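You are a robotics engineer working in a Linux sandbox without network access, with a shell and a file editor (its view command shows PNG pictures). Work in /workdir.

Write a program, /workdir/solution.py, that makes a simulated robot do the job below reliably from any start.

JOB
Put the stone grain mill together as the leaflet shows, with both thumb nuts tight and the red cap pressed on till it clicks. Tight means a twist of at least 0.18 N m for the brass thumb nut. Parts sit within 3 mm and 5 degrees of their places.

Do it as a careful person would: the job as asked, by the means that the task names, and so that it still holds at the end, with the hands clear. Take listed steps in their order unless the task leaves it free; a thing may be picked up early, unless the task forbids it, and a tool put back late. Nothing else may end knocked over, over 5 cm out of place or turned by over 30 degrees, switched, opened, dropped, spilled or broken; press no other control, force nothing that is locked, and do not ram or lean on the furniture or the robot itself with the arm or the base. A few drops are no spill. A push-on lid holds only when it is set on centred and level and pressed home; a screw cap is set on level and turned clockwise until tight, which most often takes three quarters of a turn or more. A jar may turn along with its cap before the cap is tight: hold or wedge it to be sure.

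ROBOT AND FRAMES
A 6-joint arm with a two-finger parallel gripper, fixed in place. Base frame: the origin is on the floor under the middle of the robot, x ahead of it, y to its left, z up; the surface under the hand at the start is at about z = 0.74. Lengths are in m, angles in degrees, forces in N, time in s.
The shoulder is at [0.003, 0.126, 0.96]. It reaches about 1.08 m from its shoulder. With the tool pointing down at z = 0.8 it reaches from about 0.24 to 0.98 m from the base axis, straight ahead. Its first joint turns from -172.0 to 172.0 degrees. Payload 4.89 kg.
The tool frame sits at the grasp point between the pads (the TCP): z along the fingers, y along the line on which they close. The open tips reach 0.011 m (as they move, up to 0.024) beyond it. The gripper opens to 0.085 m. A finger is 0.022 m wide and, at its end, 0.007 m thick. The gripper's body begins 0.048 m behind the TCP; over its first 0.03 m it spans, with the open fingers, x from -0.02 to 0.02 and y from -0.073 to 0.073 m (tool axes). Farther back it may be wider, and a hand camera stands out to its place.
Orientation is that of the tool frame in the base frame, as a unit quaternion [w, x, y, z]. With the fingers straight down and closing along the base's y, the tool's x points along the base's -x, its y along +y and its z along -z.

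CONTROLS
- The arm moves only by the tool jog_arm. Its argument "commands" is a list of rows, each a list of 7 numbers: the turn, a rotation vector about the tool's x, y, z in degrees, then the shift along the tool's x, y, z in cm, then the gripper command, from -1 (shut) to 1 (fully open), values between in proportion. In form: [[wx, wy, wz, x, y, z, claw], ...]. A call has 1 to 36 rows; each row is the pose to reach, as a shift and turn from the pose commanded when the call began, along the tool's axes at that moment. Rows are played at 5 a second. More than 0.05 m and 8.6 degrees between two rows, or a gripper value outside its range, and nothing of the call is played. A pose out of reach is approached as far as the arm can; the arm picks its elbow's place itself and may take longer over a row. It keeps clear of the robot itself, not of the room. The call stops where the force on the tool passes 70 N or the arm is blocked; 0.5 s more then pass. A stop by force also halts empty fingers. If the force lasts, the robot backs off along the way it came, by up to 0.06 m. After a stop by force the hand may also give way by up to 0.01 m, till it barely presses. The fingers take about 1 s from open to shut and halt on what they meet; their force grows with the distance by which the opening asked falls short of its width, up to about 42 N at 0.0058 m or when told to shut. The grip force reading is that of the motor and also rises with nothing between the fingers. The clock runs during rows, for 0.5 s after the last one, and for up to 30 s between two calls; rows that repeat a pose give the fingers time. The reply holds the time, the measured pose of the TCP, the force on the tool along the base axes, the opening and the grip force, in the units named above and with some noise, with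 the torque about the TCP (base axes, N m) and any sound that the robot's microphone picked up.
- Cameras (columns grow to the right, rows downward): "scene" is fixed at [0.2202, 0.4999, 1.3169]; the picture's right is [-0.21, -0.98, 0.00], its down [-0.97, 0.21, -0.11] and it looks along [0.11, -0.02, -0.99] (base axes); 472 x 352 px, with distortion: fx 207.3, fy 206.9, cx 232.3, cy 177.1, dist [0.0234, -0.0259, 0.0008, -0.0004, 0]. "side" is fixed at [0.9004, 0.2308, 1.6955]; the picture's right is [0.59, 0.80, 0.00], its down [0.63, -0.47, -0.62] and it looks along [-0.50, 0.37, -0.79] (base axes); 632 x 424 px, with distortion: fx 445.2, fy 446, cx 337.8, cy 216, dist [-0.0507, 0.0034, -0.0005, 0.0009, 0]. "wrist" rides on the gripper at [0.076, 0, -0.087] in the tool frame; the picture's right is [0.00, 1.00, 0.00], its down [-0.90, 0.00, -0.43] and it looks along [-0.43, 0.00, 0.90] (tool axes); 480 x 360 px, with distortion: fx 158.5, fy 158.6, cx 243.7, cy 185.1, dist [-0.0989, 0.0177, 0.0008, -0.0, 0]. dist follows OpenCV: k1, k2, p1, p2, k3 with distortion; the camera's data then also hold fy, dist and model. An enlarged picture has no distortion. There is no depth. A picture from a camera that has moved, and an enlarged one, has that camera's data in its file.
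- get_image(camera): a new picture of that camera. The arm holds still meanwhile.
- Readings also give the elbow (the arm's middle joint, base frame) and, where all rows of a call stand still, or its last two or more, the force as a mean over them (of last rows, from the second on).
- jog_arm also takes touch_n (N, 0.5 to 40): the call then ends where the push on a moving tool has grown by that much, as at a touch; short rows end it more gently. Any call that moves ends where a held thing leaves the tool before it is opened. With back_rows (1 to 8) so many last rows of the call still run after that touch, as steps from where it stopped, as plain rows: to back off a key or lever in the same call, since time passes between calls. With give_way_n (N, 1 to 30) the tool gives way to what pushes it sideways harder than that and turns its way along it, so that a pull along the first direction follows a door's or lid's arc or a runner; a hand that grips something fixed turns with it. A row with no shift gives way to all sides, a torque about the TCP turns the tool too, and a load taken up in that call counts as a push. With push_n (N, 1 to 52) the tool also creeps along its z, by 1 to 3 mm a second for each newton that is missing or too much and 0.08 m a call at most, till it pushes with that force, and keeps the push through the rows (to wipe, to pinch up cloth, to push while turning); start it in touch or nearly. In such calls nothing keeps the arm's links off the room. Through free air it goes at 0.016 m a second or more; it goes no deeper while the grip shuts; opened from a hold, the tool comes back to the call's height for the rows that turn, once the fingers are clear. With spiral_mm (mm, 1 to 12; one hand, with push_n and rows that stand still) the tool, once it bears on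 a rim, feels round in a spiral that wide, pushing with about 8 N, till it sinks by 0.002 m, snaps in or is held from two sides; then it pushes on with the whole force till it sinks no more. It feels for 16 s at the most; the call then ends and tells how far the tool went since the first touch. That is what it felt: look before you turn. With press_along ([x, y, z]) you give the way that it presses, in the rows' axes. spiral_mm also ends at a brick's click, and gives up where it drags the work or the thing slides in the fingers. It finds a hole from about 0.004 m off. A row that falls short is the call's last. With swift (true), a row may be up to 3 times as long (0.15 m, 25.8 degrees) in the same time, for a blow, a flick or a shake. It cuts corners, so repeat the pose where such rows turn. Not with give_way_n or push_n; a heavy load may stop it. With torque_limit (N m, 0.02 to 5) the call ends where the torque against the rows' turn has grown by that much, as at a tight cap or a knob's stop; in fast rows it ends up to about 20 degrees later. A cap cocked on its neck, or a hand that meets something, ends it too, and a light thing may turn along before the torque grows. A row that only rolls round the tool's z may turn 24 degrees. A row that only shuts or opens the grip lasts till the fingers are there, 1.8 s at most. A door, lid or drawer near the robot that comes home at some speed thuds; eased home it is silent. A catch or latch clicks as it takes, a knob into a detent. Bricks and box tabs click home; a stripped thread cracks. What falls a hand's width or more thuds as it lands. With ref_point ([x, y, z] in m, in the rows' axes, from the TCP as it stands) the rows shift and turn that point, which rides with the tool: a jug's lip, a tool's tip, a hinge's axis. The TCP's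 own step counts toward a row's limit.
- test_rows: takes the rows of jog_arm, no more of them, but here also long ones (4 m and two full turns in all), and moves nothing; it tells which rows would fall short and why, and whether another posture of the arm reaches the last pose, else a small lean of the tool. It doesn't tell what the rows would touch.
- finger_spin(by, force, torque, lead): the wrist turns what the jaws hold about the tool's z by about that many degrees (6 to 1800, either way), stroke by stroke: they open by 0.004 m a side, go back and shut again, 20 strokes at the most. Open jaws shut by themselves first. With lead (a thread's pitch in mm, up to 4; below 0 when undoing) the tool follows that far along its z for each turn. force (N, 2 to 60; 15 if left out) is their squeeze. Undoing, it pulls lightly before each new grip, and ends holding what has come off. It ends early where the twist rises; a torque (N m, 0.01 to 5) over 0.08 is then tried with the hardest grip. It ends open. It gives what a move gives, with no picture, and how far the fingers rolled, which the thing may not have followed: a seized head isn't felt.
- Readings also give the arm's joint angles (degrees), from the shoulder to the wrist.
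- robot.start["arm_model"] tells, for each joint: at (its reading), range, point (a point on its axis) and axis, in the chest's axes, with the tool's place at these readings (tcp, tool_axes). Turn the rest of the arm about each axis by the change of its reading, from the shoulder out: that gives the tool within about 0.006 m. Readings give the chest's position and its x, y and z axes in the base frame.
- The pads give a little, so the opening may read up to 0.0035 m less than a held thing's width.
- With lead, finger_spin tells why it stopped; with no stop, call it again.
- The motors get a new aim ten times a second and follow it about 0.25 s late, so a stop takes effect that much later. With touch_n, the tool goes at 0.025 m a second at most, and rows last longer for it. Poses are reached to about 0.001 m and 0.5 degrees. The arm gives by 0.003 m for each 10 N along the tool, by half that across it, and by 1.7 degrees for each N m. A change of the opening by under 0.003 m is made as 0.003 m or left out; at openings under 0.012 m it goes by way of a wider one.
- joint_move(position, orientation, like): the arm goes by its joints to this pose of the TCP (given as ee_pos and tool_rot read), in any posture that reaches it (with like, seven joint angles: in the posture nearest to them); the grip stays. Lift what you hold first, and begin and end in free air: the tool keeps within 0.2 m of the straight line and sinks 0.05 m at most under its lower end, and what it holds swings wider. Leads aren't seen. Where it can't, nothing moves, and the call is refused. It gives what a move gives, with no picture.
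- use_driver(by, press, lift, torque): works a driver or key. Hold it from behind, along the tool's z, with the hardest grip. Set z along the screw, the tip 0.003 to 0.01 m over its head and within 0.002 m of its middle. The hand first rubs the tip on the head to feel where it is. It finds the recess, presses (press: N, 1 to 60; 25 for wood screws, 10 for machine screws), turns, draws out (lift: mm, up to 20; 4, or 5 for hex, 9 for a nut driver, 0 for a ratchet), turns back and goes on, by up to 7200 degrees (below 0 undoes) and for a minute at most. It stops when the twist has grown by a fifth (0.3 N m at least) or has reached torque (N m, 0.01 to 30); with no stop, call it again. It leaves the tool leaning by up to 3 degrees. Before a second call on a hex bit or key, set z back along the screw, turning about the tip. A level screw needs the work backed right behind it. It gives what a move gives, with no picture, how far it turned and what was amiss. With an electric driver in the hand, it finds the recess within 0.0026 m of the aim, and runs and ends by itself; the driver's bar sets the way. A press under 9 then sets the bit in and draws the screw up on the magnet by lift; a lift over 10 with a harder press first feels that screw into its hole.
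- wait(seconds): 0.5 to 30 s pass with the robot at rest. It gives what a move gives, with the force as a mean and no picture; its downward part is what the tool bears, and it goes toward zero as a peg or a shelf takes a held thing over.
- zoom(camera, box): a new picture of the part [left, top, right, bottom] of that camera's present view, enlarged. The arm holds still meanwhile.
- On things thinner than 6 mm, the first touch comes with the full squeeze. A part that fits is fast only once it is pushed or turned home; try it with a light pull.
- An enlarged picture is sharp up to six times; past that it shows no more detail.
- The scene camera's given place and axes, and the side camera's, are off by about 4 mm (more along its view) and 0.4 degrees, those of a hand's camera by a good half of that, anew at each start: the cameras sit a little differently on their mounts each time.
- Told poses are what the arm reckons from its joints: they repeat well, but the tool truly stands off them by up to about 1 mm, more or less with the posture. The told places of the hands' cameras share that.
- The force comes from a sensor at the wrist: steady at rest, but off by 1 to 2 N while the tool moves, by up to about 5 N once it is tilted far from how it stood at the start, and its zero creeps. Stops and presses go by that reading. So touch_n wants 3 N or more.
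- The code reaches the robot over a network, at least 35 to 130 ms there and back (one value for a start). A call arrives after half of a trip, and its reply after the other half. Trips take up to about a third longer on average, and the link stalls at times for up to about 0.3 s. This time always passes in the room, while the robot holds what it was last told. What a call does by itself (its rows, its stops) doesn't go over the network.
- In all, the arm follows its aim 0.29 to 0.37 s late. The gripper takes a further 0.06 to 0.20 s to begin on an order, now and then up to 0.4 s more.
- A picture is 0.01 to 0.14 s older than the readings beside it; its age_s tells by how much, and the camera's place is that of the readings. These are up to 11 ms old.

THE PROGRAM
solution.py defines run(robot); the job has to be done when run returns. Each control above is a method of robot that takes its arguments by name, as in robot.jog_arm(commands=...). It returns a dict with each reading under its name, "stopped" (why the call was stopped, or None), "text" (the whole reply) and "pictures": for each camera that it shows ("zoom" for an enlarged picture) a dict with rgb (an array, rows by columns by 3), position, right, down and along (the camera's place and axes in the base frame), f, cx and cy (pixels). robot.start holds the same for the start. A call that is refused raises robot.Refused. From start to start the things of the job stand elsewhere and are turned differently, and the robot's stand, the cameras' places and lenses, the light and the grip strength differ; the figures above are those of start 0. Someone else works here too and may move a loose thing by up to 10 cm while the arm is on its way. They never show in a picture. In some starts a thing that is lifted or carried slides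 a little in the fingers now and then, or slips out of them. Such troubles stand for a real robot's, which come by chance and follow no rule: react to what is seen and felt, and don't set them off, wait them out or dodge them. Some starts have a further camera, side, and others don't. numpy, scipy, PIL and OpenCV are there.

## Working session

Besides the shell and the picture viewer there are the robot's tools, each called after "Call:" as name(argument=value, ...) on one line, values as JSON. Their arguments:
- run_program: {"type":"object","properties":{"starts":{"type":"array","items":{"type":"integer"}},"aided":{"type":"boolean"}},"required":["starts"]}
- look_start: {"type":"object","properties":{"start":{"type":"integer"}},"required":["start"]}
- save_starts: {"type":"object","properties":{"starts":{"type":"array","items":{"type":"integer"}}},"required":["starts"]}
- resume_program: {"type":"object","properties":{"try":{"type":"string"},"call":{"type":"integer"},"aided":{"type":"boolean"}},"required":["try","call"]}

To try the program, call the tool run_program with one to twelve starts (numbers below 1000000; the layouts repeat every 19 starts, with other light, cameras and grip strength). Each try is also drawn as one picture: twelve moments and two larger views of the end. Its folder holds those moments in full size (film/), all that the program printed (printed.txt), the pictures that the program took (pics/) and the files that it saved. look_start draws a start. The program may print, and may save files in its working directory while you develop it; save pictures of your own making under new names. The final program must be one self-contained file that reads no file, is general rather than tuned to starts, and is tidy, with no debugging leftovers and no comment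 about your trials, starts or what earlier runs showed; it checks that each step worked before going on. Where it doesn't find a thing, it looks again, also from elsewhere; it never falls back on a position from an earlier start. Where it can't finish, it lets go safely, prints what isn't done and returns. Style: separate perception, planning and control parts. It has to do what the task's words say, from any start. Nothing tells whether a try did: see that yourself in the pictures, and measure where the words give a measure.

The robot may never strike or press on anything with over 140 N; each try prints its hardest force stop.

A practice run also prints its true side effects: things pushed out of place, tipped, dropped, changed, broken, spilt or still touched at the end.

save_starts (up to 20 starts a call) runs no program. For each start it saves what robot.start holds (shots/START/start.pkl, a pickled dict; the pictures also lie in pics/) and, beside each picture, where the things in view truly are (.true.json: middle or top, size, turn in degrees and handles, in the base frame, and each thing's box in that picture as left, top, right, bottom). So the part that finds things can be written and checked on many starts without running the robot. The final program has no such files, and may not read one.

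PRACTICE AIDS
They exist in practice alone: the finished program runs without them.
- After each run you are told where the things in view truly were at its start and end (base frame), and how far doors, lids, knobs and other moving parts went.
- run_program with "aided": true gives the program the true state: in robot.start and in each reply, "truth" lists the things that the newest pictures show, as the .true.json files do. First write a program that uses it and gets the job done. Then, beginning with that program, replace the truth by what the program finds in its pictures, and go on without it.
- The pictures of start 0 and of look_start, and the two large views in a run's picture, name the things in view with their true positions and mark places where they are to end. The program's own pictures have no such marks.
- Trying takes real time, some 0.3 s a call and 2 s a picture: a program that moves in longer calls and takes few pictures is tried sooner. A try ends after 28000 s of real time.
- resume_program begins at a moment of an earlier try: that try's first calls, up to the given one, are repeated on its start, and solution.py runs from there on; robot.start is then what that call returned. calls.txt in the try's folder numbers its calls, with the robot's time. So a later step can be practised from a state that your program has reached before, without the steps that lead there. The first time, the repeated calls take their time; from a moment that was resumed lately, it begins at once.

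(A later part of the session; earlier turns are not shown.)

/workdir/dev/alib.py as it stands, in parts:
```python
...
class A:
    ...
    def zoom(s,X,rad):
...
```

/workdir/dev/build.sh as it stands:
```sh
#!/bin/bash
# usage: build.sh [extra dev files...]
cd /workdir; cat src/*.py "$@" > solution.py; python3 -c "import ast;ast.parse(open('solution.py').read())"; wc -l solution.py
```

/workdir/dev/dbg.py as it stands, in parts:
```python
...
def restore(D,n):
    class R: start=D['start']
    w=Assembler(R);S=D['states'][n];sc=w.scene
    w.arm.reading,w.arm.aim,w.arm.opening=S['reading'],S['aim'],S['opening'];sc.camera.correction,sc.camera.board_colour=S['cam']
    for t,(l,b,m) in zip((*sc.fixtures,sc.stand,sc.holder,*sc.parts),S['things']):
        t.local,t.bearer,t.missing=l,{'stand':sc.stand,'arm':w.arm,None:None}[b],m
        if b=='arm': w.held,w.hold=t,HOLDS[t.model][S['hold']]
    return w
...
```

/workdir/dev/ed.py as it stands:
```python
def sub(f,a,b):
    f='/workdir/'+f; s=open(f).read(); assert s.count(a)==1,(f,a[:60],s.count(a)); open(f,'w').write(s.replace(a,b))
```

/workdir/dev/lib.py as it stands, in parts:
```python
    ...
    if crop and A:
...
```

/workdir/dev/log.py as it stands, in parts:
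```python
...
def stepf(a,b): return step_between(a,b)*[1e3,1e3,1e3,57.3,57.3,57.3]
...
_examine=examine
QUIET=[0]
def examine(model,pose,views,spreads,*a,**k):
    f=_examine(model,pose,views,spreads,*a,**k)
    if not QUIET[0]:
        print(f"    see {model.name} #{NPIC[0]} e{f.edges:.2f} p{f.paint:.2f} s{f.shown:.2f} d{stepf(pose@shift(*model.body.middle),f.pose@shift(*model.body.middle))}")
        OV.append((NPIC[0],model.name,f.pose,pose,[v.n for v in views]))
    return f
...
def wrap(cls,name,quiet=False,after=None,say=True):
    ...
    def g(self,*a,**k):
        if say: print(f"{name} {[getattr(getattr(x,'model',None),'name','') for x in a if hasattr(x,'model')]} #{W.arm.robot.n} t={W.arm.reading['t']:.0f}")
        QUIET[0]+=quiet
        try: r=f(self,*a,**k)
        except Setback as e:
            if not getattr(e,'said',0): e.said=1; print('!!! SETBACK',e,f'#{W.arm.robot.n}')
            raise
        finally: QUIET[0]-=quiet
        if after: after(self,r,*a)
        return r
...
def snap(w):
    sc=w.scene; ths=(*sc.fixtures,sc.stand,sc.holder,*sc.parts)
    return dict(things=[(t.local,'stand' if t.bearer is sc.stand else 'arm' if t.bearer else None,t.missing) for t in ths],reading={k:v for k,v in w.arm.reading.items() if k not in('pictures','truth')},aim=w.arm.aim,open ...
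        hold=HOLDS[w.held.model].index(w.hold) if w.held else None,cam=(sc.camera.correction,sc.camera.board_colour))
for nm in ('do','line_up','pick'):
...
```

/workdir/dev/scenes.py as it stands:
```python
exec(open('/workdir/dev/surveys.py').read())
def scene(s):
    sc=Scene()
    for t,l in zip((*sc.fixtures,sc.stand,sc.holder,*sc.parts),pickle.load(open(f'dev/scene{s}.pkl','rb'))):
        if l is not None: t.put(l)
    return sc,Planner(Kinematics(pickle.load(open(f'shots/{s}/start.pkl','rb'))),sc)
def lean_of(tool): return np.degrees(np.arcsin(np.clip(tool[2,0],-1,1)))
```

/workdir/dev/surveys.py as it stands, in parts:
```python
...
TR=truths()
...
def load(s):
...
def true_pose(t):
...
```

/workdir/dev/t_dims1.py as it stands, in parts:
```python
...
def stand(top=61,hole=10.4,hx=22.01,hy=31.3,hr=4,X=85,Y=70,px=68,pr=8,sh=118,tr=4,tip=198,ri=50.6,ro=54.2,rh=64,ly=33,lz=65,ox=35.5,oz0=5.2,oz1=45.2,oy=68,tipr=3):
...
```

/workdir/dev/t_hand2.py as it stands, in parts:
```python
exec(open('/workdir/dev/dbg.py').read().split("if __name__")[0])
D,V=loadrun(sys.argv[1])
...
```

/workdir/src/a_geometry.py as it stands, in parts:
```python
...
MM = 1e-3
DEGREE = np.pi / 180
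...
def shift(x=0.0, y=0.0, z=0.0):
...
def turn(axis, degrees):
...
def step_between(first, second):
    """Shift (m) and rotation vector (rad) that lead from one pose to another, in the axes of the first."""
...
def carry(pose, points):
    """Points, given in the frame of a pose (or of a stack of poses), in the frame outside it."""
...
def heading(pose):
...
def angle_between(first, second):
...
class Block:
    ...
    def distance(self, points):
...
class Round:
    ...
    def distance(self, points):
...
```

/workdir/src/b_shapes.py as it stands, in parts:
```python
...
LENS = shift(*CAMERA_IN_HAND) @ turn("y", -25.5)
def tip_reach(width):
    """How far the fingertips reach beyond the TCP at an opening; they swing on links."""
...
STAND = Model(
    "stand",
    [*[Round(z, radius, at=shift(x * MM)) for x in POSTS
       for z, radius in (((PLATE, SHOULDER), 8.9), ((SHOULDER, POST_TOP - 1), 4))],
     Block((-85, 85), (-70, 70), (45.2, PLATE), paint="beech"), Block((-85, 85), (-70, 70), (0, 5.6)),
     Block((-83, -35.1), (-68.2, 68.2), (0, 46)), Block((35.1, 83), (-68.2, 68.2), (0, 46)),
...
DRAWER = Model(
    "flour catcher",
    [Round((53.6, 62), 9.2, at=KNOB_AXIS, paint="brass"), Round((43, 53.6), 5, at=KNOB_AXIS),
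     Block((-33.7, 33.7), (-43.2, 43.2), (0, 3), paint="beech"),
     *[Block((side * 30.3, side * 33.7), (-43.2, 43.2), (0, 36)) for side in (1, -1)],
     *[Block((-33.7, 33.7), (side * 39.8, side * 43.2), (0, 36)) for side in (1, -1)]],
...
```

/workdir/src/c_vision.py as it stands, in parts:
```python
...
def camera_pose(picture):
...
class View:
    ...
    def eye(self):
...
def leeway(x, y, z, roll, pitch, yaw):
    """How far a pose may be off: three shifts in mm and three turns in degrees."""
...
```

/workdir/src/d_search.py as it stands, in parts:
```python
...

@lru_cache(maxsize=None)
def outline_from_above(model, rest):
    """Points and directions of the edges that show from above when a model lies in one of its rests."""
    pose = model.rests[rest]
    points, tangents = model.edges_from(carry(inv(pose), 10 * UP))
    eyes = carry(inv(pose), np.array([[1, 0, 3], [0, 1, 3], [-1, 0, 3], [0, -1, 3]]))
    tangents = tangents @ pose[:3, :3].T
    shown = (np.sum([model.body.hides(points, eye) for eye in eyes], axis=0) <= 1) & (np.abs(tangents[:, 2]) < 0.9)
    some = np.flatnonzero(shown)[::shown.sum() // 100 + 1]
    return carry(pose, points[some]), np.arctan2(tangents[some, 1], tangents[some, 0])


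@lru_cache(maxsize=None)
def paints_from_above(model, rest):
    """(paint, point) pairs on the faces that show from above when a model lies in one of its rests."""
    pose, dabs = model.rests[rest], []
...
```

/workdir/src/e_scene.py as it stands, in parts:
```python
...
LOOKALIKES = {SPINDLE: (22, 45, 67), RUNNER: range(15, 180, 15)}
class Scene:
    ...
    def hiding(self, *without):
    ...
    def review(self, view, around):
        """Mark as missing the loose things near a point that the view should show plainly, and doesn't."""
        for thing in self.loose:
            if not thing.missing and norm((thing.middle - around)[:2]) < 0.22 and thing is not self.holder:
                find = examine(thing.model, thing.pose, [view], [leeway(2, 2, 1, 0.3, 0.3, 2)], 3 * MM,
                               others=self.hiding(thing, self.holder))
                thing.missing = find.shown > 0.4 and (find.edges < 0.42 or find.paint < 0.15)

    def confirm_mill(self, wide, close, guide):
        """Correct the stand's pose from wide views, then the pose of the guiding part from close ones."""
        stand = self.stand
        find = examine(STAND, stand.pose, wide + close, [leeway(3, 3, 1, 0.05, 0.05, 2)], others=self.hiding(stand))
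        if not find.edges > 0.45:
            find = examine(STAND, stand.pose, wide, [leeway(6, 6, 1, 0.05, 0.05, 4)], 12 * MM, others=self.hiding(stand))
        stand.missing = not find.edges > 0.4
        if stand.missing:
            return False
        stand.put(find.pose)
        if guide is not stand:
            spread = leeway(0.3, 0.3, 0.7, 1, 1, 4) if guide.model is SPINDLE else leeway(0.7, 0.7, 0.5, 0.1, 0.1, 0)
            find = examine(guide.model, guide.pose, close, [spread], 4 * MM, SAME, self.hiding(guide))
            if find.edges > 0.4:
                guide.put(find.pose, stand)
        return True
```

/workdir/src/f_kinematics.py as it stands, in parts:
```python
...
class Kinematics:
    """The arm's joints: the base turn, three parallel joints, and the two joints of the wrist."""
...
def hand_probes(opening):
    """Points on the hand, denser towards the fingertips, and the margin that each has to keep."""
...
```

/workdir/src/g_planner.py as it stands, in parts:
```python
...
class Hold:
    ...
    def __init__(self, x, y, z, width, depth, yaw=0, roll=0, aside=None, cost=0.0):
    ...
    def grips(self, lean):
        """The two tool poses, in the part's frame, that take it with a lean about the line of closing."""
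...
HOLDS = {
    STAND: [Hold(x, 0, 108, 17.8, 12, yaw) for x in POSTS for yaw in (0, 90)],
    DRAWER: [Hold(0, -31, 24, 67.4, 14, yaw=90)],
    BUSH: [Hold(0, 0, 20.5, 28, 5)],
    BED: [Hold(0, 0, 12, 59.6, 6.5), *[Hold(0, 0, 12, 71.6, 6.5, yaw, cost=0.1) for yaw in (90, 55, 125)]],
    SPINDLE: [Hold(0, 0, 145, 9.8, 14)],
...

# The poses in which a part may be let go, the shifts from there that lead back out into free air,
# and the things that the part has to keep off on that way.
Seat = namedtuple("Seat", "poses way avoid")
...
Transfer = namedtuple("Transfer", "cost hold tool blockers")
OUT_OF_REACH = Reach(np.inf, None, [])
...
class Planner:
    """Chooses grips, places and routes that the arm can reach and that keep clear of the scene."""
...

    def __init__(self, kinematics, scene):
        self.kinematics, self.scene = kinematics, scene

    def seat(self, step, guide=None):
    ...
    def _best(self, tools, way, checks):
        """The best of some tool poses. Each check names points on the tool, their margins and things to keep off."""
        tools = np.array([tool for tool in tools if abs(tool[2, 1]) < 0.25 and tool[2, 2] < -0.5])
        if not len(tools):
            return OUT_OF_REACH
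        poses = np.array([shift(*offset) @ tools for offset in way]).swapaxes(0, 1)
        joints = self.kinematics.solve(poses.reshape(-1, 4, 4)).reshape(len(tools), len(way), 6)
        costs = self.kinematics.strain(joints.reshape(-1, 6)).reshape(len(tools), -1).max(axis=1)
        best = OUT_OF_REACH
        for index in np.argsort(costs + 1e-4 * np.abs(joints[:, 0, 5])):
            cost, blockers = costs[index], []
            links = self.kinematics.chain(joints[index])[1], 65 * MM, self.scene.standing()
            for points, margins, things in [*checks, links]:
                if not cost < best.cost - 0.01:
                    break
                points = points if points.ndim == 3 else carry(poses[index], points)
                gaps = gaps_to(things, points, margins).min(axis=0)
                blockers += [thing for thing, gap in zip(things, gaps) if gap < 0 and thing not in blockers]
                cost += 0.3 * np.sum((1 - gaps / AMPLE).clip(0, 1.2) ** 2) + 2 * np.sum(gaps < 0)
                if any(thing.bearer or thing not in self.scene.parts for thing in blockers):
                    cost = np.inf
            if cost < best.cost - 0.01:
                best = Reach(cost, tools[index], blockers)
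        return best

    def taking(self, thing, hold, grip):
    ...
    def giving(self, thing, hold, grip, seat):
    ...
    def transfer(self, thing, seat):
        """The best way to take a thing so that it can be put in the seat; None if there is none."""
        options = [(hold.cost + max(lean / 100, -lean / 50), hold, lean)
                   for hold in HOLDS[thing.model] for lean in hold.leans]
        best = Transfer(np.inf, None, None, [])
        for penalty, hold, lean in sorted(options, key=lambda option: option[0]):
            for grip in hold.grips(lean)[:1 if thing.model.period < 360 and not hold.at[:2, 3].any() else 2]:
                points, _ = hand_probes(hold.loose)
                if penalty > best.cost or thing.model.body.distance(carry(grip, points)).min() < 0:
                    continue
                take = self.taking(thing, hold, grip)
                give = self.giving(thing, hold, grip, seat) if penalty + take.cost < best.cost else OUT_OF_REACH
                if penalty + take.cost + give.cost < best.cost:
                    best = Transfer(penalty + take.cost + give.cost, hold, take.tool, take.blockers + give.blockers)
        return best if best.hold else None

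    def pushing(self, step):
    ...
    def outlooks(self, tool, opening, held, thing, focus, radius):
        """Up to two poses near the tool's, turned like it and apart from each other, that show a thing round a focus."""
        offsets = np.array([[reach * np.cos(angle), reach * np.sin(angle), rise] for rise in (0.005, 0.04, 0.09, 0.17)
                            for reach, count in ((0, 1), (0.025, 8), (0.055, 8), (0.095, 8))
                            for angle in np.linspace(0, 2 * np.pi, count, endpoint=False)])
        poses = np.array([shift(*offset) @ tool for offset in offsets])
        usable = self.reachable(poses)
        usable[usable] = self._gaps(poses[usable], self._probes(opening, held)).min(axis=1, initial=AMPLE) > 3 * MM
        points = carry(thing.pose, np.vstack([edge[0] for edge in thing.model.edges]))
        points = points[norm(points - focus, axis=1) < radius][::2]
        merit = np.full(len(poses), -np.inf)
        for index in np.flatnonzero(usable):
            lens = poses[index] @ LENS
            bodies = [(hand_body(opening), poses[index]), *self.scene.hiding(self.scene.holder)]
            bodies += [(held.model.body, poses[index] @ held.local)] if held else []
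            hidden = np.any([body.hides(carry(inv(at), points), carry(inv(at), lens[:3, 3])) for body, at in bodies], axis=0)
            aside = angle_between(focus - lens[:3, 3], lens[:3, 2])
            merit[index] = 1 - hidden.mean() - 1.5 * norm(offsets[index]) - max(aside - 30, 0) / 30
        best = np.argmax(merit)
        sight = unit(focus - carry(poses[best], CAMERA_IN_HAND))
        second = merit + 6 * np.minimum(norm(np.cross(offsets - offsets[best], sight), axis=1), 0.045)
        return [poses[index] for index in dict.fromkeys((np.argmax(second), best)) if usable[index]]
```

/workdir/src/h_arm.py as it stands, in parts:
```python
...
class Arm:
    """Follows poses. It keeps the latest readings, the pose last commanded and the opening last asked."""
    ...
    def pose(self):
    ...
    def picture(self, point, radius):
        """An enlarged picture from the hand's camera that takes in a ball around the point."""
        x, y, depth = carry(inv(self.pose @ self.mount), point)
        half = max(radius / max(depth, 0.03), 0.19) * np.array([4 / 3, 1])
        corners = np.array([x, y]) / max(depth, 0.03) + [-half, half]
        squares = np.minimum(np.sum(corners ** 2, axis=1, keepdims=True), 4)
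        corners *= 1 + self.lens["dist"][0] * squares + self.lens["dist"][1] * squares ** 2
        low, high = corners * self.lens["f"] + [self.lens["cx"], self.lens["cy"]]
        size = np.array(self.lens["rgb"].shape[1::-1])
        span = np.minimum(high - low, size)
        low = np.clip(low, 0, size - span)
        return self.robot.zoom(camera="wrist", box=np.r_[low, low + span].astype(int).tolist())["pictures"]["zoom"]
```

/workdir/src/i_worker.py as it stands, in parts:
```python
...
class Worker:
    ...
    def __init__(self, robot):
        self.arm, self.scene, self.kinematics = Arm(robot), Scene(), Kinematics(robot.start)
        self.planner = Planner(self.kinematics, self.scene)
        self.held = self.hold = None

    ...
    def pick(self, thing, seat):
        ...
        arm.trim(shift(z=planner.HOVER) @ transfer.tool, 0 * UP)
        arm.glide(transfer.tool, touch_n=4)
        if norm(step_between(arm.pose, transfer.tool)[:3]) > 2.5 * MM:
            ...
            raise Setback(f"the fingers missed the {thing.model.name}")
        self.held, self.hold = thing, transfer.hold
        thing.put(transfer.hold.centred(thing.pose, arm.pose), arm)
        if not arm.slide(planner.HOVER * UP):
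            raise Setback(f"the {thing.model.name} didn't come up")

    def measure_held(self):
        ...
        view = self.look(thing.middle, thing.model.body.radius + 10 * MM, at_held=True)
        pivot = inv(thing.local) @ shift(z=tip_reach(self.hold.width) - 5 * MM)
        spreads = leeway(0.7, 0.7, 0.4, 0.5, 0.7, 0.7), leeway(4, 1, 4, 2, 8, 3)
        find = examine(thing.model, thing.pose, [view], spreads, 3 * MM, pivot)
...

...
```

```bash
cd /workdir && cat > /tmp/p6.py <<'EOF'
exec(open('/workdir/dev/scenes.py').read())
R=[]
for s in range(19):
    S,cam,V=load(s);sc,_=scene(s)
    D=np.array([(camera_pose(p)-T@LENS)[:3,3]*1e3 for t,p,T,w in S['P'] if t in('cal','survey')])
    T=[true_pose(t) for t in TR[s]];E=[]
    for t in sc.parts:
        if t.model.period==0 and not t.missing:
            e=min([(t.pose-Q)[:3,3]*1e3 for M,Q in T if M is t.model],key=norm);E.append(e)
    st=[t for t in TR[s] if 'stand' in t['name']][0]
    es=(sc.stand.pose[:3,3]-np.r_[st['centre'][:2],st['foot_top_z'][0]])*1e3
    print(s,'d',D.mean(0),'sd',D.std(0),'parts',np.median(E,0),'stand',es);R.append(np.r_[D.mean(0),np.median(E,0),es])
R=np.array(R)
for k in range(3): print(k,'parts',np.polyfit(R[:,k],R[:,3+k],1),'stand',np.polyfit(R[:,k],R[:,6+k],1),np.corrcoef(R[:,k],R[:,6+k])[0,1])
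EOF
python3 /tmp/p6.py
```

```text
0 d [-0.55 -0.02 -0.39] sd [0.19 0.31 0.12] parts [-0.88 -0.15  0.04] stand [-0.97  0.29  0.35]
1 d [ 0.11 -0.52 -0.37] sd [0.31 0.23 0.16] parts [ 1.87 -0.96 -0.7 ] stand [ 1.24 -0.5   0.16]
2 d [-0.19  0.57 -0.29] sd [0.22 0.21 0.19] parts [ 0.73  1.11 -0.64] stand [ 0.5   1.48 -0.27]
3 d [-0.61  0.51 -0.59] sd [0.21 0.19 0.11] parts [0.08 0.6  0.1 ] stand [-0.63  0.78  0.55]
4 d [-0.5   0.27 -0.33] sd [0.3  0.24 0.18] parts [ 1.73 -1.3   0.82] stand [ 1.18 -0.42  0.5 ]
5 d [-0.62  0.07 -0.42] sd [0.24 0.23 0.13] parts [ 0.05 -0.85  0.63] stand [-0.39 -0.57  0.57]
6 d [ 0.39 -0.27 -0.44] sd [0.27 0.32 0.1 ] parts [ 0.07 -0.65  0.14] stand [-0.36 -0.89 -0.33]
7 d [ 0.69  0.13 -0.4 ] sd [0.23 0.31 0.11] parts [ 1.12 -0.22 -0.17] stand [ 1.1  -0.11 -0.22]
8 d [ 0.31 -0.24 -0.32] sd [0.22 0.35 0.18] parts [-0.26 -0.54  0.17] stand [-0.25 -0.39  0.16]
9 d [-0.12  0.81 -0.41] sd [0.23 0.27 0.14] parts [0.48 0.2  0.54] stand [0.03 0.27 0.78]
10 d [ 0.16  0.48 -0.34] sd [0.24 0.36 0.1 ] parts [0.41 0.61 0.38] stand [ 0.13  0.78 -0.02]
11 d [-0.04 -0.45 -0.28] sd [0.22 0.32 0.13] parts [-0.14  0.19 -0.15] stand [-0.65 -0.06 -0.23]
12 d [-0.48 -0.57 -0.45] sd [0.19 0.36 0.13] parts [-0.57  0.14 -0.71] stand [-1.27  0.26 -0.25]
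13 d [-0.11  0.92 -0.57] sd [0.18 0.2  0.18] parts [0.03 0.34 0.21] stand [-0.18  0.49 -0.25]
14 d [-0.19 -0.45 -0.37] sd [0.28 0.23 0.09] parts [ 0.55 -0.99 -0.06] stand [ 0.3  -0.92  0.2 ]
15 d [-0.39  0.7  -0.41] sd [0.22 0.2  0.21] parts [-0.34  0.04 -0.78] stand [-0.83  0.32 -0.28]
16 d [ 0.44  0.56 -0.45] sd [0.26 0.2  0.13] parts [ 0.76 -0.33  0.53] stand [0.48 0.05 0.26]
17 d [ 0.02 -0.35 -0.42] sd [0.21 0.32 0.12] parts [ 1.08 -0.76  0.  ] stand [ 0.71 -0.62 -0.09]
18 d [ 0.59 -0.11 -0.42] sd [0.24 0.23 0.14] parts [ 1.21  0.17 -0.42] stand [0.85 0.49 0.37]
0 parts [0.71 0.46] stand [0.95 0.11] 0.5128865901206826
1 parts [ 0.66 -0.25] stand [ 0.78 -0.05] 0.6055309828360624
2 parts [-0.64 -0.26] stand [-0.52 -0.11] -0.11704477547525027
```

```bash
cd /workdir && cat > /tmp/p7.py <<'EOF'
exec(open('/workdir/dev/scenes.py').read())
for s in range(0,19,2):
    S,cam,V=load(s)
    C=np.array([camera_pose(p) for t,p,T,w in S['P']]);T=np.array([T for t,p,T,w in S['P']])
    A=np.concatenate([C[:,:3,:3],np.tile(np.eye(3),(len(C),1,1))],2).reshape(-1,6);b=(C-T)[:,:3,3].ravel()
    x=np.linalg.lstsq(A,b,rcond=None)[0];r=(b-A@x).reshape(-1,3)*1e3
    print(s,len(C),'cam frame',x[:3]*1e3,'base',x[3:]*1e3,'res sd',r.std(0),'rot sd',np.std([step_between(inv(T[0])@C[0],inv(t)@c)[3:]/DEGREE for t,c in zip(T,C)],0))
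EOF
python3 /tmp/p7.py
```

```text
0 15 cam frame [   0.08  -31.03 -110.65] base [-0.6  -0.21  0.17] res sd [0.11 0.14 0.2 ] rot sd [0.04 0.04 0.04]
2 15 cam frame [  -0.22  -30.86 -111.29] base [-0.3   0.52 -0.42] res sd [0.14 0.12 0.17] rot sd [0.07 0.06 0.04]
4 15 cam frame [   0.06  -30.99 -110.77] base [-0.29  0.2   0.04] res sd [0.11 0.14 0.16] rot sd [0.07 0.07 0.04]
6 15 cam frame [   0.12  -30.95 -111.03] base [ 0.28 -0.43 -0.3 ] res sd [0.17 0.17 0.14] rot sd [0.08 0.09 0.07]
8 15 cam frame [   0.14  -30.77 -111.39] base [ 0.26 -0.31 -0.58] res sd [0.14 0.17 0.12] rot sd [0.05 0.06 0.06]
10 15 cam frame [   0.04  -30.95 -110.76] base [0.2  0.54 0.06] res sd [0.09 0.14 0.17] rot sd [0.07 0.08 0.06]
12 15 cam frame [   0.06  -30.83 -111.19] base [-0.38 -0.48 -0.46] res sd [0.13 0.15 0.15] rot sd [0.07 0.08 0.04]
14 15 cam frame [   0.03  -30.84 -111.28] base [-0.18 -0.68 -0.56] res sd [0.18 0.15 0.1 ] rot sd [0.05 0.06 0.04]
16 15 cam frame [  -0.06  -30.95 -110.89] base [ 0.37  0.33 -0.22] res sd [0.14 0.11 0.16] rot sd [0.05 0.07 0.06]
18 15 cam frame [  -0.02  -31.03 -110.73] base [ 0.6  -0.06  0.07] res sd [0.16 0.12 0.14] rot sd [0.06 0.06 0.05]
```

```bash
cd /workdir
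cat > /tmp/e1.py <<'EOF'
import sys; sys.path.insert(0,'/workdir/dev')
from ed import sub
sub('src/h_arm.py','''        return self.robot.zoom(camera="wrist", box=np.r_[low, low + span].astype(int).tolist())["pictures"]["zoom"]
''','''        picture = self.robot.zoom(camera="wrist", box=np.r_[low, low + span].astype(int).tolist())["pictures"]["zoom"]
        # The camera's place is reckoned from the TCP's, so that the two agree in every posture.
        return {**picture, "position": self.pose[:3, 3] - camera_pose(picture)[:3, :3] @ inv(self.mount)[:3, 3]}
''')
sub('src/g_planner.py','((0, 1), (0.025, 8), (0.055, 8), (0.095, 8))','((0, 1), (0.025, 8), (0.055, 8), (0.095, 8), (0.15, 8))')
sub('src/g_planner.py','max(aside - 30, 0) / 30','max(aside - 36, 0) / 20')
sub('src/i_worker.py','''        pivot = inv(thing.local) @ shift(z=tip_reach(self.hold.width) - 5 * MM)
''','''        pivot = inv(thing.local) @ self.pinch
''')
sub('src/i_worker.py','''        self.held, self.hold = thing, transfer.hold
''','''        self.held, self.hold = thing, transfer.hold
        self.pinch = shift(z=tip_reach(self.hold.width) - 5 * MM) @ turn("y", np.arcsin(-arm.pose[2, 0]) / DEGREE)
''')
sub('src/i_worker.py','self.held = self.hold = None','self.held = self.hold = self.pinch = None')
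EOF
python3 /tmp/e1.py; cat > /tmp/p8.py <<'EOF'
exec(open('/workdir/dev/lib.py').read())
T=turn('y',180+30)
for s in (1,-1): print((T@turn('y',s*np.arcsin(T[2,0])/DEGREE))[:3,2])
EOF
python3 /tmp/p8.py; sed -n 1,200p runs/017_start3/printed.txt | grep -v "jog_ar" | cut -c1-190
```

```text
[-0.87  0.   -0.5 ]
[ 0.  0. -1.]
survey [] #0 t=0
  cam [ 1.47  0.23  5.67 -0.23  0.27 -0.22] stand [311.3  709.74 751.52] yaw -10.2 tilt 0.0 missing []
find_missing [] #32 t=72
  cam [ 1.47  0.23  5.67 -0.23  0.27 -0.22] stand [311.3  709.74 751.52] yaw -10.2 tilt 0.0 missing []
do ['flour catcher'] #32 t=72
pick ['flour catcher'] #32 t=72
    see flour catcher #37 e0.64 p0.58 s0.82 d[-0.44 -0.09 -0.37 -0.04 -0.29 -0.07]
  held flour catcher w 68.0 lean -8 F [-0.5  -0.08 -1.14]
    see stand #48 e0.72 p0.72 s0.59 d[-0.33  0.33  0.1  -0.   -0.01  0.04]
    see flour catcher #49 e0.56 p0.69 s0.77 d[-0.25  0.16 -0.16  0.29 -0.01  0.01]
  trim err [0.39 0.83 0.63] [-0.16  0.33  0.05]
  TRUE flour catcher [ -0.2 -33.5  26. ] foot 8 yaw 0.0 tilt 0 | stand [0.311, 0.712, 0.851] -10.0
do ['bronze bush'] #94 t=193
pick ['bronze bush'] #94 t=193
    see bronze bush #100 e0.64 p0.49 s0.92 d[-0.09  0.63  0.1   0.09 -0.06 -0.79]
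  held bronze bush w 27.6 lean 0 F [-0.6   0.   -0.84]
    see stand #113 e0.75 p0.81 s0.77 d[ 0.32  0.72 -0.04  0.07 -0.07 -0.08]
    see bronze bush #114 e0.56 p0.24 s0.89 d[ 0.04 -0.6  -0.1  -0.03  0.04 -0.  ]
  trim err [ 0.01  0.36 -0.16] [ 0.3  -0.17 -0.35]
  LOWER bronze bush gap -1.0 in stand [-0.48  0.26 47.04] yaw 20.4 tilt 0.3 F [-0.7  -0.55  2.19]
  TRUE bronze bush [ 0.  0. 61.] foot 48 yaw -126.0 tilt 0 | stand [0.311, 0.712, 0.851] -10.0
do ['bed stone'] #120 t=240
pick ['bed stone'] #120 t=240
  review missing ['white ring']
    see bed stone #126 e0.64 p0.62 s0.77 d[ 0.09  0.72  0.12 -0.35 -0.18  1.34]
!!! SETBACK things aren't where they were #126
find_missing [] #127 t=254
  cam [ 1.47  0.23  5.67 -0.23  0.27 -0.22] stand [311.65 710.86 751.58] yaw -10.2 tilt 0.1 missing []
pick ['bed stone'] #133 t=264
    see bed stone #138 e0.64 p0.63 s0.77 d[ 0.06  0.31 -0.13  0.13 -0.26 -0.32]
  held bed stone w 72.0 lean -0 F [-0.22  0.15 -2.1 ]
    see stand #150 e0.68 p0.78 s0.56 d[-0.04 -0.02  0.32 -0.02  0.01 -0.02]
    see bed stone #151 e0.61 p0.36 s0.75 d[ 0.59  0.01 -0.02  0.19 -0.17 -0.36]
  trim err [-0.   -0.08 -0.27] [-0.23 -0.03  0.01]
  LOWER bed stone gap -1.2 in stand [ 0.1   0.1  60.83] yaw -0.0 tilt 0.1 F [-0.7  0.4  0.2]
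  TRUE flat-sided bed stone [ 0.2 -1.  72. ] foot 62 yaw 0.0 tilt 0 | stand [0.311, 0.712, 0.851] -10.0
do ['spindle'] #158 t=310
pick ['spindle'] #158 t=310
    see spindle #164 e0.55 p0.96 s0.80 d[ 0.14  2.06  0.92  0.7   0.01 -2.21]
    see spindle #164 e0.53 p0.96 s0.80 d[ -0.01   0.01   0.21   0.14  -0.01 -21.76]
    see spindle #164 e0.45 p0.96 s0.80 d[-1.   -1.42  0.3  -0.79  0.99 23.12]
    see spindle #164 e0.52 p0.96 s0.81 d[-0.81 -1.   -0.12 -0.57  0.55 15.7 ]
  held spindle w 9.7 lean -0 F [-0.63  0.04 -1.74]
    see stand #177 e0.65 p0.73 s0.98 d[-0.12 -0.18 -0.28  0.04  0.02  0.06]
    see bronze bush #177 e0.72 p0.33 s0.71 d[-0.13 -0.77 -0.22 -0.03  0.01  0.  ]
    see spindle #178 e0.57 p0.85 s0.61 d[ 0.59  0.4  -0.29 -0.11 -0.36  0.13]
  trim err [0.24 0.26 0.03] [-0.08 -0.1   0.18]
  LOWER spindle gap -1.0 in stand [ 0.22  0.56 53.04] yaw -0.2 tilt 0.3 F [0.34 1.45 1.93]
  TRUE steel spindle [  0.2  -1.  138. ] foot 54 yaw -1.0 tilt 0 | stand [0.311, 0.712, 0.851] -10.0
do ['white ring'] #185 t=358
pick ['white ring'] #185 t=358
    see white ring #191 e0.74 p0.26 s0.89 d[-0.66  0.59 -1.09 -0.4  -0.06 -2.26]
  held white ring w 23.9 lean 48 F [ 1.05  1.03 -0.49]
    see stand #204 e0.65 p0.60 s0.68 d[ 0.74 -0.25  2.05 -0.07 -0.02 -0.01]
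    see spindle #204 e0.61 p0.87 s0.81 d[ 0.07 -0.25 -2.37  0.14 -0.08  1.08]
    see white ring #205 e0.72 p0.31 s0.81 d[-0.54  1.93 -1.11  0.86  0.38  0.17]
  trim err [0.08 0.18 0.25] [-0.34  0.42 -0.13]
  LOWER white ring gap 0.1 in stand [ 0.53 -0.35 83.64] yaw -169.3 tilt 0.5 F [-1.02 -0.78  1.1 ]
  TRUE steel spindle [  0.2  -1.  138. ] foot 54 yaw -1.0 tilt 0 | stand [0.311, 0.712, 0.851] -10.0
  TRUE white spacer ring [ 0.2 -1.  78. ] foot 74 yaw 145.0 tilt 0 | stand [0.311, 0.712, 0.851] -10.0
do ['runner stone'] #213 t=426
pick ['runner stone'] #213 t=426
    see runner stone #220 e0.67 p0.57 s0.95 d[ 0.6  -0.86  0.01  0.47 -0.05 -0.03]
    see runner stone #220 e0.57 p0.58 s0.94 d[-0.05 -0.05 -0.32  0.02  0.11  1.38]
    see runner stone #220 e0.52 p0.57 s0.93 d[-0.05 -0.05 -0.22  0.19  0.16  1.39]
    see runner stone #220 e0.52 p0.56 s0.92 d[-0.03 -0.04 -0.27  0.03  0.03 -0.34]
    see runner stone #220 e0.52 p0.57 s0.92 d[-0.11 -0.01 -0.41  0.21  0.24  2.36]
    see runner stone #220 e0.58 p0.56 s0.91 d[-0.04 -0.02 -0.12  0.15  0.04 -1.67]
    see runner stone #220 e0.60 p0.56 s0.91 d[-0.02 -0.   -0.12  0.04 -0.   -1.52]
    see runner stone #220 e0.57 p0.57 s0.91 d[-0.07  0.05 -0.19  0.13 -0.06 -2.18]
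    see runner stone #220 e0.54 p0.57 s0.92 d[-0.06  0.04 -0.49  0.13  0.01  0.53]
    see runner stone #220 e0.52 p0.56 s0.92 d[-0.01 -0.   -0.08  0.02 -0.19  0.5 ]
    see runner stone #220 e0.54 p0.57 s0.93 d[-0.03  0.06 -0.26  0.01 -0.05 -1.88]
    see runner stone #220 e0.56 p0.56 s0.94 d[ 0.02  0.03 -0.06 -0.03 -0.18 -2.21]
  held runner stone w 30.0 lean 32 F [ 0.83  0.64 -3.52]
    see stand #231 e0.62 p0.53 s0.77 d[-0.37 -0.13 -0.96 -0.08  0.03 -0.04]
    see spindle #231 e0.62 p0.91 s0.42 d[-0.03 -0.58 -1.05 -0.02  0.02 -1.18]
    see runner stone #232 e0.75 p0.59 s0.49 d[ 0.39 -2.   -1.07 -0.31 -0.04  0.02]
  trim err [ 0.03 -0.3   1.06] [-0.19 -0.04 -0.01]
  LOWER runner stone gap -2.7 in stand [-1.18 -0.71 80.26] yaw -0.4 tilt 0.1 F [-0.06 -0.83 -1.22]
  TRUE steel spindle [  0.2  -1.  138. ] foot 54 yaw -1.0 tilt 0 | stand [0.311, 0.712, 0.851] -10.0
  TRUE round runner stone [-0.8 -1.2 99. ] foot 83 yaw 179.0 tilt 0 | stand [0.311, 0.712, 0.851] -10.0
do ['casing'] #242 t=497
pick ['casing'] #242 t=497
    see casing #248 e0.71 p0.55 s0.56 d[ 0.64  0.13 -0.48  0.08  0.19  0.03]
  held casing w 10.1 lean 48 F [-0.58  0.91  1.39]
    see stand #260 e0.27 p0.43 s0.46 d[ 0.63 -0.05 -1.71 -0.02 -0.   -0.11]
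    see stand #260 e0.27 p0.46 s0.46 d[ 0.16 -0.27 -0.65  0.   -0.   -0.11]
!!! SETBACK the mill isn't where it was #260
Traceback (most recent call last):
  File "solution.py", line 1856, in g
    STATES[self.arm.robot.n]=snap(self); return f(self,*a,**k)
                                                ~^^^^^^^^^^^^^
  File "solution.py", line 1642, in line_up
    raise Setback("the mill isn't where it was")
<run_path>.Setback: the mill isn't where it was
END real 322 s, cpu 49, sim 542 s, calls 260
```

```bash
cd /workdir && cat > /tmp/e2.py <<'EOF'
import sys; sys.path.insert(0,'/workdir/dev')
from ed import sub
sub('src/g_planner.py','''    def __init__(self, kinematics, scene):
        self.kinematics, self.scene = kinematics, scene
''','''    def __init__(self, kinematics, scene, arm):
        self.kinematics, self.scene, self.arm = kinematics, scene, arm
''')
sub('src/g_planner.py','''        best = OUT_OF_REACH
        for index in np.argsort(costs + 1e-4 * np.abs(joints[:, 0, 5])):
''','''        costs += 0.1 * angle_between(tools[:, :3, 0], self.arm.pose[:3, 0]).clip(0, 45) / 45
        best = OUT_OF_REACH
        for index in np.argsort(costs + 1e-4 * np.abs(joints[:, 0, 5])):
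''')
sub('src/g_planner.py','''        options = [(hold.cost + max(lean / 100, -lean / 50), hold, lean)
                   for hold in HOLDS[thing.model] for lean in hold.leans]
        best = Transfer(np.inf, None, None, [])
        for penalty, hold, lean in sorted(options, key=lambda option: option[0]):
            for grip in hold.grips(lean)[:1 if thing.model.period < 360 and not hold.at[:2, 3].any() else 2]:
                points, _ = hand_probes(hold.loose)
                if penalty > best.cost or thing.model.body.distance(carry(grip, points)).min() < 0:
                    continue
                take = self.taking(thing, hold, grip)
                give = self.giving(thing, hold, grip, seat) if penalty + take.cost < best.cost else OUT_OF_REACH
                if penalty + take.cost + give.cost < best.cost:
                    best = Transfer(penalty + take.cost + give.cost, hold, take.tool, take.blockers + give.blockers)
        return best if best.hold else None
''','''        best = Transfer(np.inf, None, None, [])
        for penalty, hold, grip in grips_for(thing.model):
            if penalty > best.cost:
                break
            take = self.taking(thing, hold, grip)
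            give = self.giving(thing, hold, grip, seat) if penalty + take.cost < best.cost else OUT_OF_REACH
            if penalty + take.cost + give.cost < best.cost:
                best = Transfer(penalty + take.cost + give.cost, hold, take.tool, take.blockers + give.blockers)
        return best if best.hold else None
''')
sub('src/g_planner.py','''
# The poses in which a part may be let go''','''

@lru_cache(maxsize=None)
def grips_for(model):
    """(cost, hold, tool pose in the part's frame) for all the ways to take a part, the handiest first."""
    options = []
    for hold in HOLDS[model]:
        sides = (0,) if model.period < 360 and not hold.at[:2, 3].any() else (0, 0.3 * (model is DRAWER))
        options += [(hold.cost + side + max(lean / 100, -lean / 50), hold, grip)
                    for lean in hold.leans for side, grip in zip(sides, hold.grips(lean))
                    if model.body.distance(carry(grip, hand_probes(hold.loose)[0])).min() >= 0]
    return sorted(options, key=lambda option: option[0])


# The poses in which a part may be let go''')
sub('src/i_worker.py','Planner(self.kinematics, self.scene)','Planner(self.kinematics, self.scene, self.arm)')
sub('src/e_scene.py','''        find = examine(STAND, stand.pose, wide + close, [leeway(3, 3, 1, 0.05, 0.05, 2)], others=self.hiding(stand))
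        if not find.edges > 0.45:
            find = examine(STAND, stand.pose, wide, [leeway(6, 6, 1, 0.05, 0.05, 4)], 12 * MM, others=self.hiding(stand))
''','''        level, others = shift(*stand.pose[:2, 3], self.ground) @ turn("z", heading(stand.pose)), self.hiding(stand)
        find = examine(STAND, level, wide + close, [leeway(3, 3, 0.5, 0.05, 0.05, 2)], others=others)
        if not find.edges > 0.45:
            find = examine(STAND, level, wide, [leeway(6, 6, 0.5, 0.05, 0.05, 4)], 12 * MM, others=others)
''')
sub('src/e_scene.py','find.shown > 0.4 and (find.edges < 0.42 or find.paint < 0.15)','find.shown > 0.4 and find.score < 0.42')
sub('dev/scenes.py',"Planner(Kinematics(pickle.load(open(f'shots/{s}/start.pkl','rb'))),sc)","Planner(Kinematics(st:=pickle.load(open(f'shots/{s}/start.pkl','rb'))),sc,Arm(type('R',(),dict(start=st))))")
sub('dev/log.py','''    if not QUIET[0]:
''','''    if QUIET[0] and REV[0] and f.shown>.4 and f.score<.6: print(f"    review {model.name} e{f.edges:.2f} p{f.paint:.2f} s{f.shown:.2f}")
    if not QUIET[0]:
''')
sub('dev/log.py','QUIET=[0]','QUIET=[0];REV=[0]')
sub('dev/log.py','        QUIET[0]+=quiet\n',"        QUIET[0]+=quiet; REV[0]=name=='review'\n")
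sub('dev/log.py',"d{stepf(pose@shift(*model.body.middle),f.pose@shift(*model.body.middle))}\")","d{stepf(pose@shift(*model.body.middle),f.pose@shift(*model.body.middle))}\") if model not in LOOKALIKES or a[:1] else 0")
sub('dev/log.py',"hold=HOLDS","pinch=w.pinch,hold=HOLDS")
sub('dev/dbg.py',"    for t,(l,b,m) in zip","    w.pinch=S.get('pinch')\n    for t,(l,b,m) in zip")
EOF
python3 /tmp/e2.py; cat dev/t_plan.py
```

```text
exec(open('/workdir/dev/scenes.py').read())
for s in map(int,sys.argv[1:]):
    sc,pl=scene(s);o=[];t0=time.time()
    for st in STEPS:
        t=[t for t in sc.loose if t.model is st.model][0];t1=time.time()
        p=pl.transfer(t,pl.seat(st));n=st.model.name.split()[0 if st.model in (BED,RUNNER) else -1][:4]
        if p is None:
            p=pl.transfer(t,next(pl.parkings(t)));n+=' PARK'
        o.append(n+(' NONE' if p is None else ' %.1f/%.0f'%(p.cost,lean_of(p.tool))+(str([b.model.name.split()[-1] for b in dict.fromkeys(p.blockers)]) if p.blockers else '')))
        t.put(sc.stand.pose@st.place,sc.stand)
    print(s,'%.0fs'%(time.time()-t0),', '.join(o),flush=True)
```

```bash
cd /workdir && dev/build.sh dev/log.py && (python3 dev/t_plan.py $(seq 0 9) > /tmp/plan_a.txt 2>&1 & python3 dev/t_plan.py $(seq 10 18) > /tmp/plan_b.txt 2>&1; wait); cat /tmp/plan_a.txt /tmp/plan_b.txt
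```

```text
1887 solution.py
0 11s catc 2.9/-8['sleeve'], bush 0.4/0, bed 0.4/-0, spin 0.0/-0, ring 1.4/48, runn 0.6/32, casi 1.0/40, hopp 0.6/32, slee 0.3/-0, slee 0.9/25, bar 0.3/-0, nut 0.2/-0, nut 0.2/0, cran 0.4/1, cap 0.4/0
1 8s catc 1.0/-8, bush 0.4/0, bed 0.4/-0, spin 0.0/-0, ring 1.5/48, runn 0.6/32, casi 1.0/40, hopp 0.6/40, slee 0.3/8, slee 0.3/8, bar 0.4/0, nut 0.3/0, nut 0.2/-0, cran 0.4/1, cap 0.5/-0
2 9s catc 0.4/-8, bush 0.6/-0, bed 0.6/-0, spin 0.0/-1, ring 1.5/48, runn 0.6/32, casi 1.0/40, hopp 0.6/40, slee 0.3/-0, slee 0.3/-0, bar 0.4/-0, nut 0.2/-0, nut 0.3/-0, cran 0.8/35, cap 0.5/-0
3 8s catc 0.5/-8, bush 0.4/-0, bed 0.5/-0, spin 0.0/-0, ring 1.5/48, runn 0.7/32, casi 1.0/40, hopp 0.6/40, slee 0.3/-0, slee 0.3/8, bar 0.3/0, nut 0.3/-0, nut 0.2/0, cran 0.3/1, cap 0.4/-0
4 9s catc 0.4/-8, bush 0.4/0, bed 0.4/-0, spin 0.0/-1, ring 1.3/48, runn 0.5/32, casi 1.0/40, hopp 0.6/32, slee 0.3/8, slee 0.3/8, bar 0.4/0, nut 0.4/8, nut 0.2/-0, cran PARK NONE, cap 0.5/-0
5 9s catc 0.7/8, bush 0.4/-0, bed 0.4/-0, spin 0.0/-0, ring 1.4/48, runn 0.6/32, casi 1.0/39, hopp 0.6/40, slee 0.2/-0, slee 0.3/-0, bar 0.3/0, nut 0.2/-0, nut 0.2/-0, cran PARK 1.1/-52, cap 0.4/-0
6 8s catc 5.3/-8['casing'], bush 0.4/0, bed 0.4/-1, spin 0.1/-0, ring 1.3/48, runn 0.5/32, casi 1.0/40, hopp 0.6/40, slee 0.4/8, slee 0.4/-0, bar 0.7/-16, nut 0.2/-0, nut 0.6/16, cran 0.8/-0, cap 0.5/0
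7 8s catc 0.9/0, bush 0.5/0, bed 0.8/8, spin 0.0/-0, ring 1.4/48, runn 0.6/32, casi 1.0/40, hopp 0.6/32, slee 0.3/8, slee 0.3/-0, bar 0.4/-0, nut 0.2/0, nut 0.2/-0, cran 0.4/1, cap 0.4/-0
8 10s catc 7.7/-8['casing'], bush 0.4/-0, bed 0.4/-0, spin 0.0/-0, ring 1.4/48, runn 0.5/32, casi 1.0/40, hopp 0.6/40, slee 0.3/8, slee 0.3/8, bar 0.4/0, nut 0.3/-0, nut 0.3/-0, cran PARK NONE, cap 0.6/0
9 7s catc PARK 0.1/0, bush 0.5/0, bed 0.4/-0, spin 0.0/-0, ring 1.4/48, runn 0.6/32, casi 1.0/40, hopp 0.6/40, slee 0.3/8, slee 0.4/8, bar 0.3/-0, nut 0.2/0, nut 0.2/-0, cran 0.4/1, cap 0.5/-0
10 6s catc 0.5/-8, bush 0.4/0, bed 0.5/-0, spin 0.1/-0, ring 1.3/48, runn 0.6/32, casi 1.0/48, hopp 0.7/48, slee 0.5/16, slee 0.5/8, bar 0.6/-8, nut 0.5/16, nut 0.2/-0, cran 0.6/15, cap 0.6/8
11 8s catc 0.5/-0, bush 0.5/-0, bed 0.4/0, spin 0.0/-0, ring 1.3/48, runn 0.6/32, casi 1.0/39, hopp 0.6/40, slee 0.4/8, slee 0.3/0, bar 0.4/0, nut 0.3/-0, nut 0.2/-0, cran PARK NONE, cap 0.4/-0
12 8s catc 0.6/-8, bush 0.4/-0, bed 0.4/-0, spin 0.0/-0, ring 1.4/48, runn 0.7/32, casi 1.0/48, hopp 0.6/40, slee 0.3/-0, slee 0.3/0, bar 0.4/-0, nut 0.2/0, nut 0.3/-0, cran PARK 1.2/-52, cap 0.5/-0
13 9s catc 0.7/-8, bush 0.5/-0, bed 0.6/0, spin 0.0/-0, ring 1.3/48, runn 0.6/32, casi 1.0/40, hopp 0.6/32, slee 0.3/8, slee 0.3/-0, bar 0.3/0, nut 0.3/-0, nut 0.2/0, cran PARK NONE, cap 0.4/-0
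14 8s catc 0.5/-8, bush 0.4/-0, bed 0.4/-0, spin 0.1/0, ring 1.4/48, runn 0.6/32, casi 1.0/40, hopp 0.6/32, slee 0.3/-1, slee 0.3/8, bar 0.4/0, nut 0.2/-0, nut 0.3/0, cran 0.4/2, cap 0.4/-0
15 10s catc 3.1/-0['sleeve'], bush 0.4/0, bed 0.4/-0, spin 0.0/-0, ring 1.4/48, runn 0.6/32, casi 1.0/40, hopp 0.6/40, slee 0.3/0, slee 0.6/25, bar 0.3/-0, nut 0.2/-0, nut 0.2/-0, cran 0.8/35, cap 0.4/-0
16 9s catc 0.4/-8, bush 0.5/0, bed 0.5/-0, spin 0.0/-0, ring 1.3/48, runn 0.6/32, casi 1.0/40, hopp 0.6/40, slee 0.2/0, slee 0.3/-0, bar 0.3/0, nut 0.2/0, nut 0.3/-0, cran 0.3/1, cap 0.4/-0
17 9s catc 3.4/-16['sleeve'], bush 0.4/-0, bed 0.4/-0, spin 0.0/0, ring 1.4/48, runn 0.6/32, casi 1.0/40, hopp 0.6/40, slee 0.3/-0, slee 0.3/-0, bar 0.2/0, nut 0.2/-0, nut 0.2/-0, cran 0.4/-1, cap 0.6/16
18 8s catc 0.7/0, bush 0.4/0, bed 0.4/-0, spin 0.1/-0, ring 1.4/48, runn 0.6/32, casi 1.0/40, hopp 0.6/32, slee 0.3/-0, slee 0.3/8, bar 0.4/0, nut 0.4/8, nut 0.6/16, cran PARK NONE, cap 0.4/-0
```

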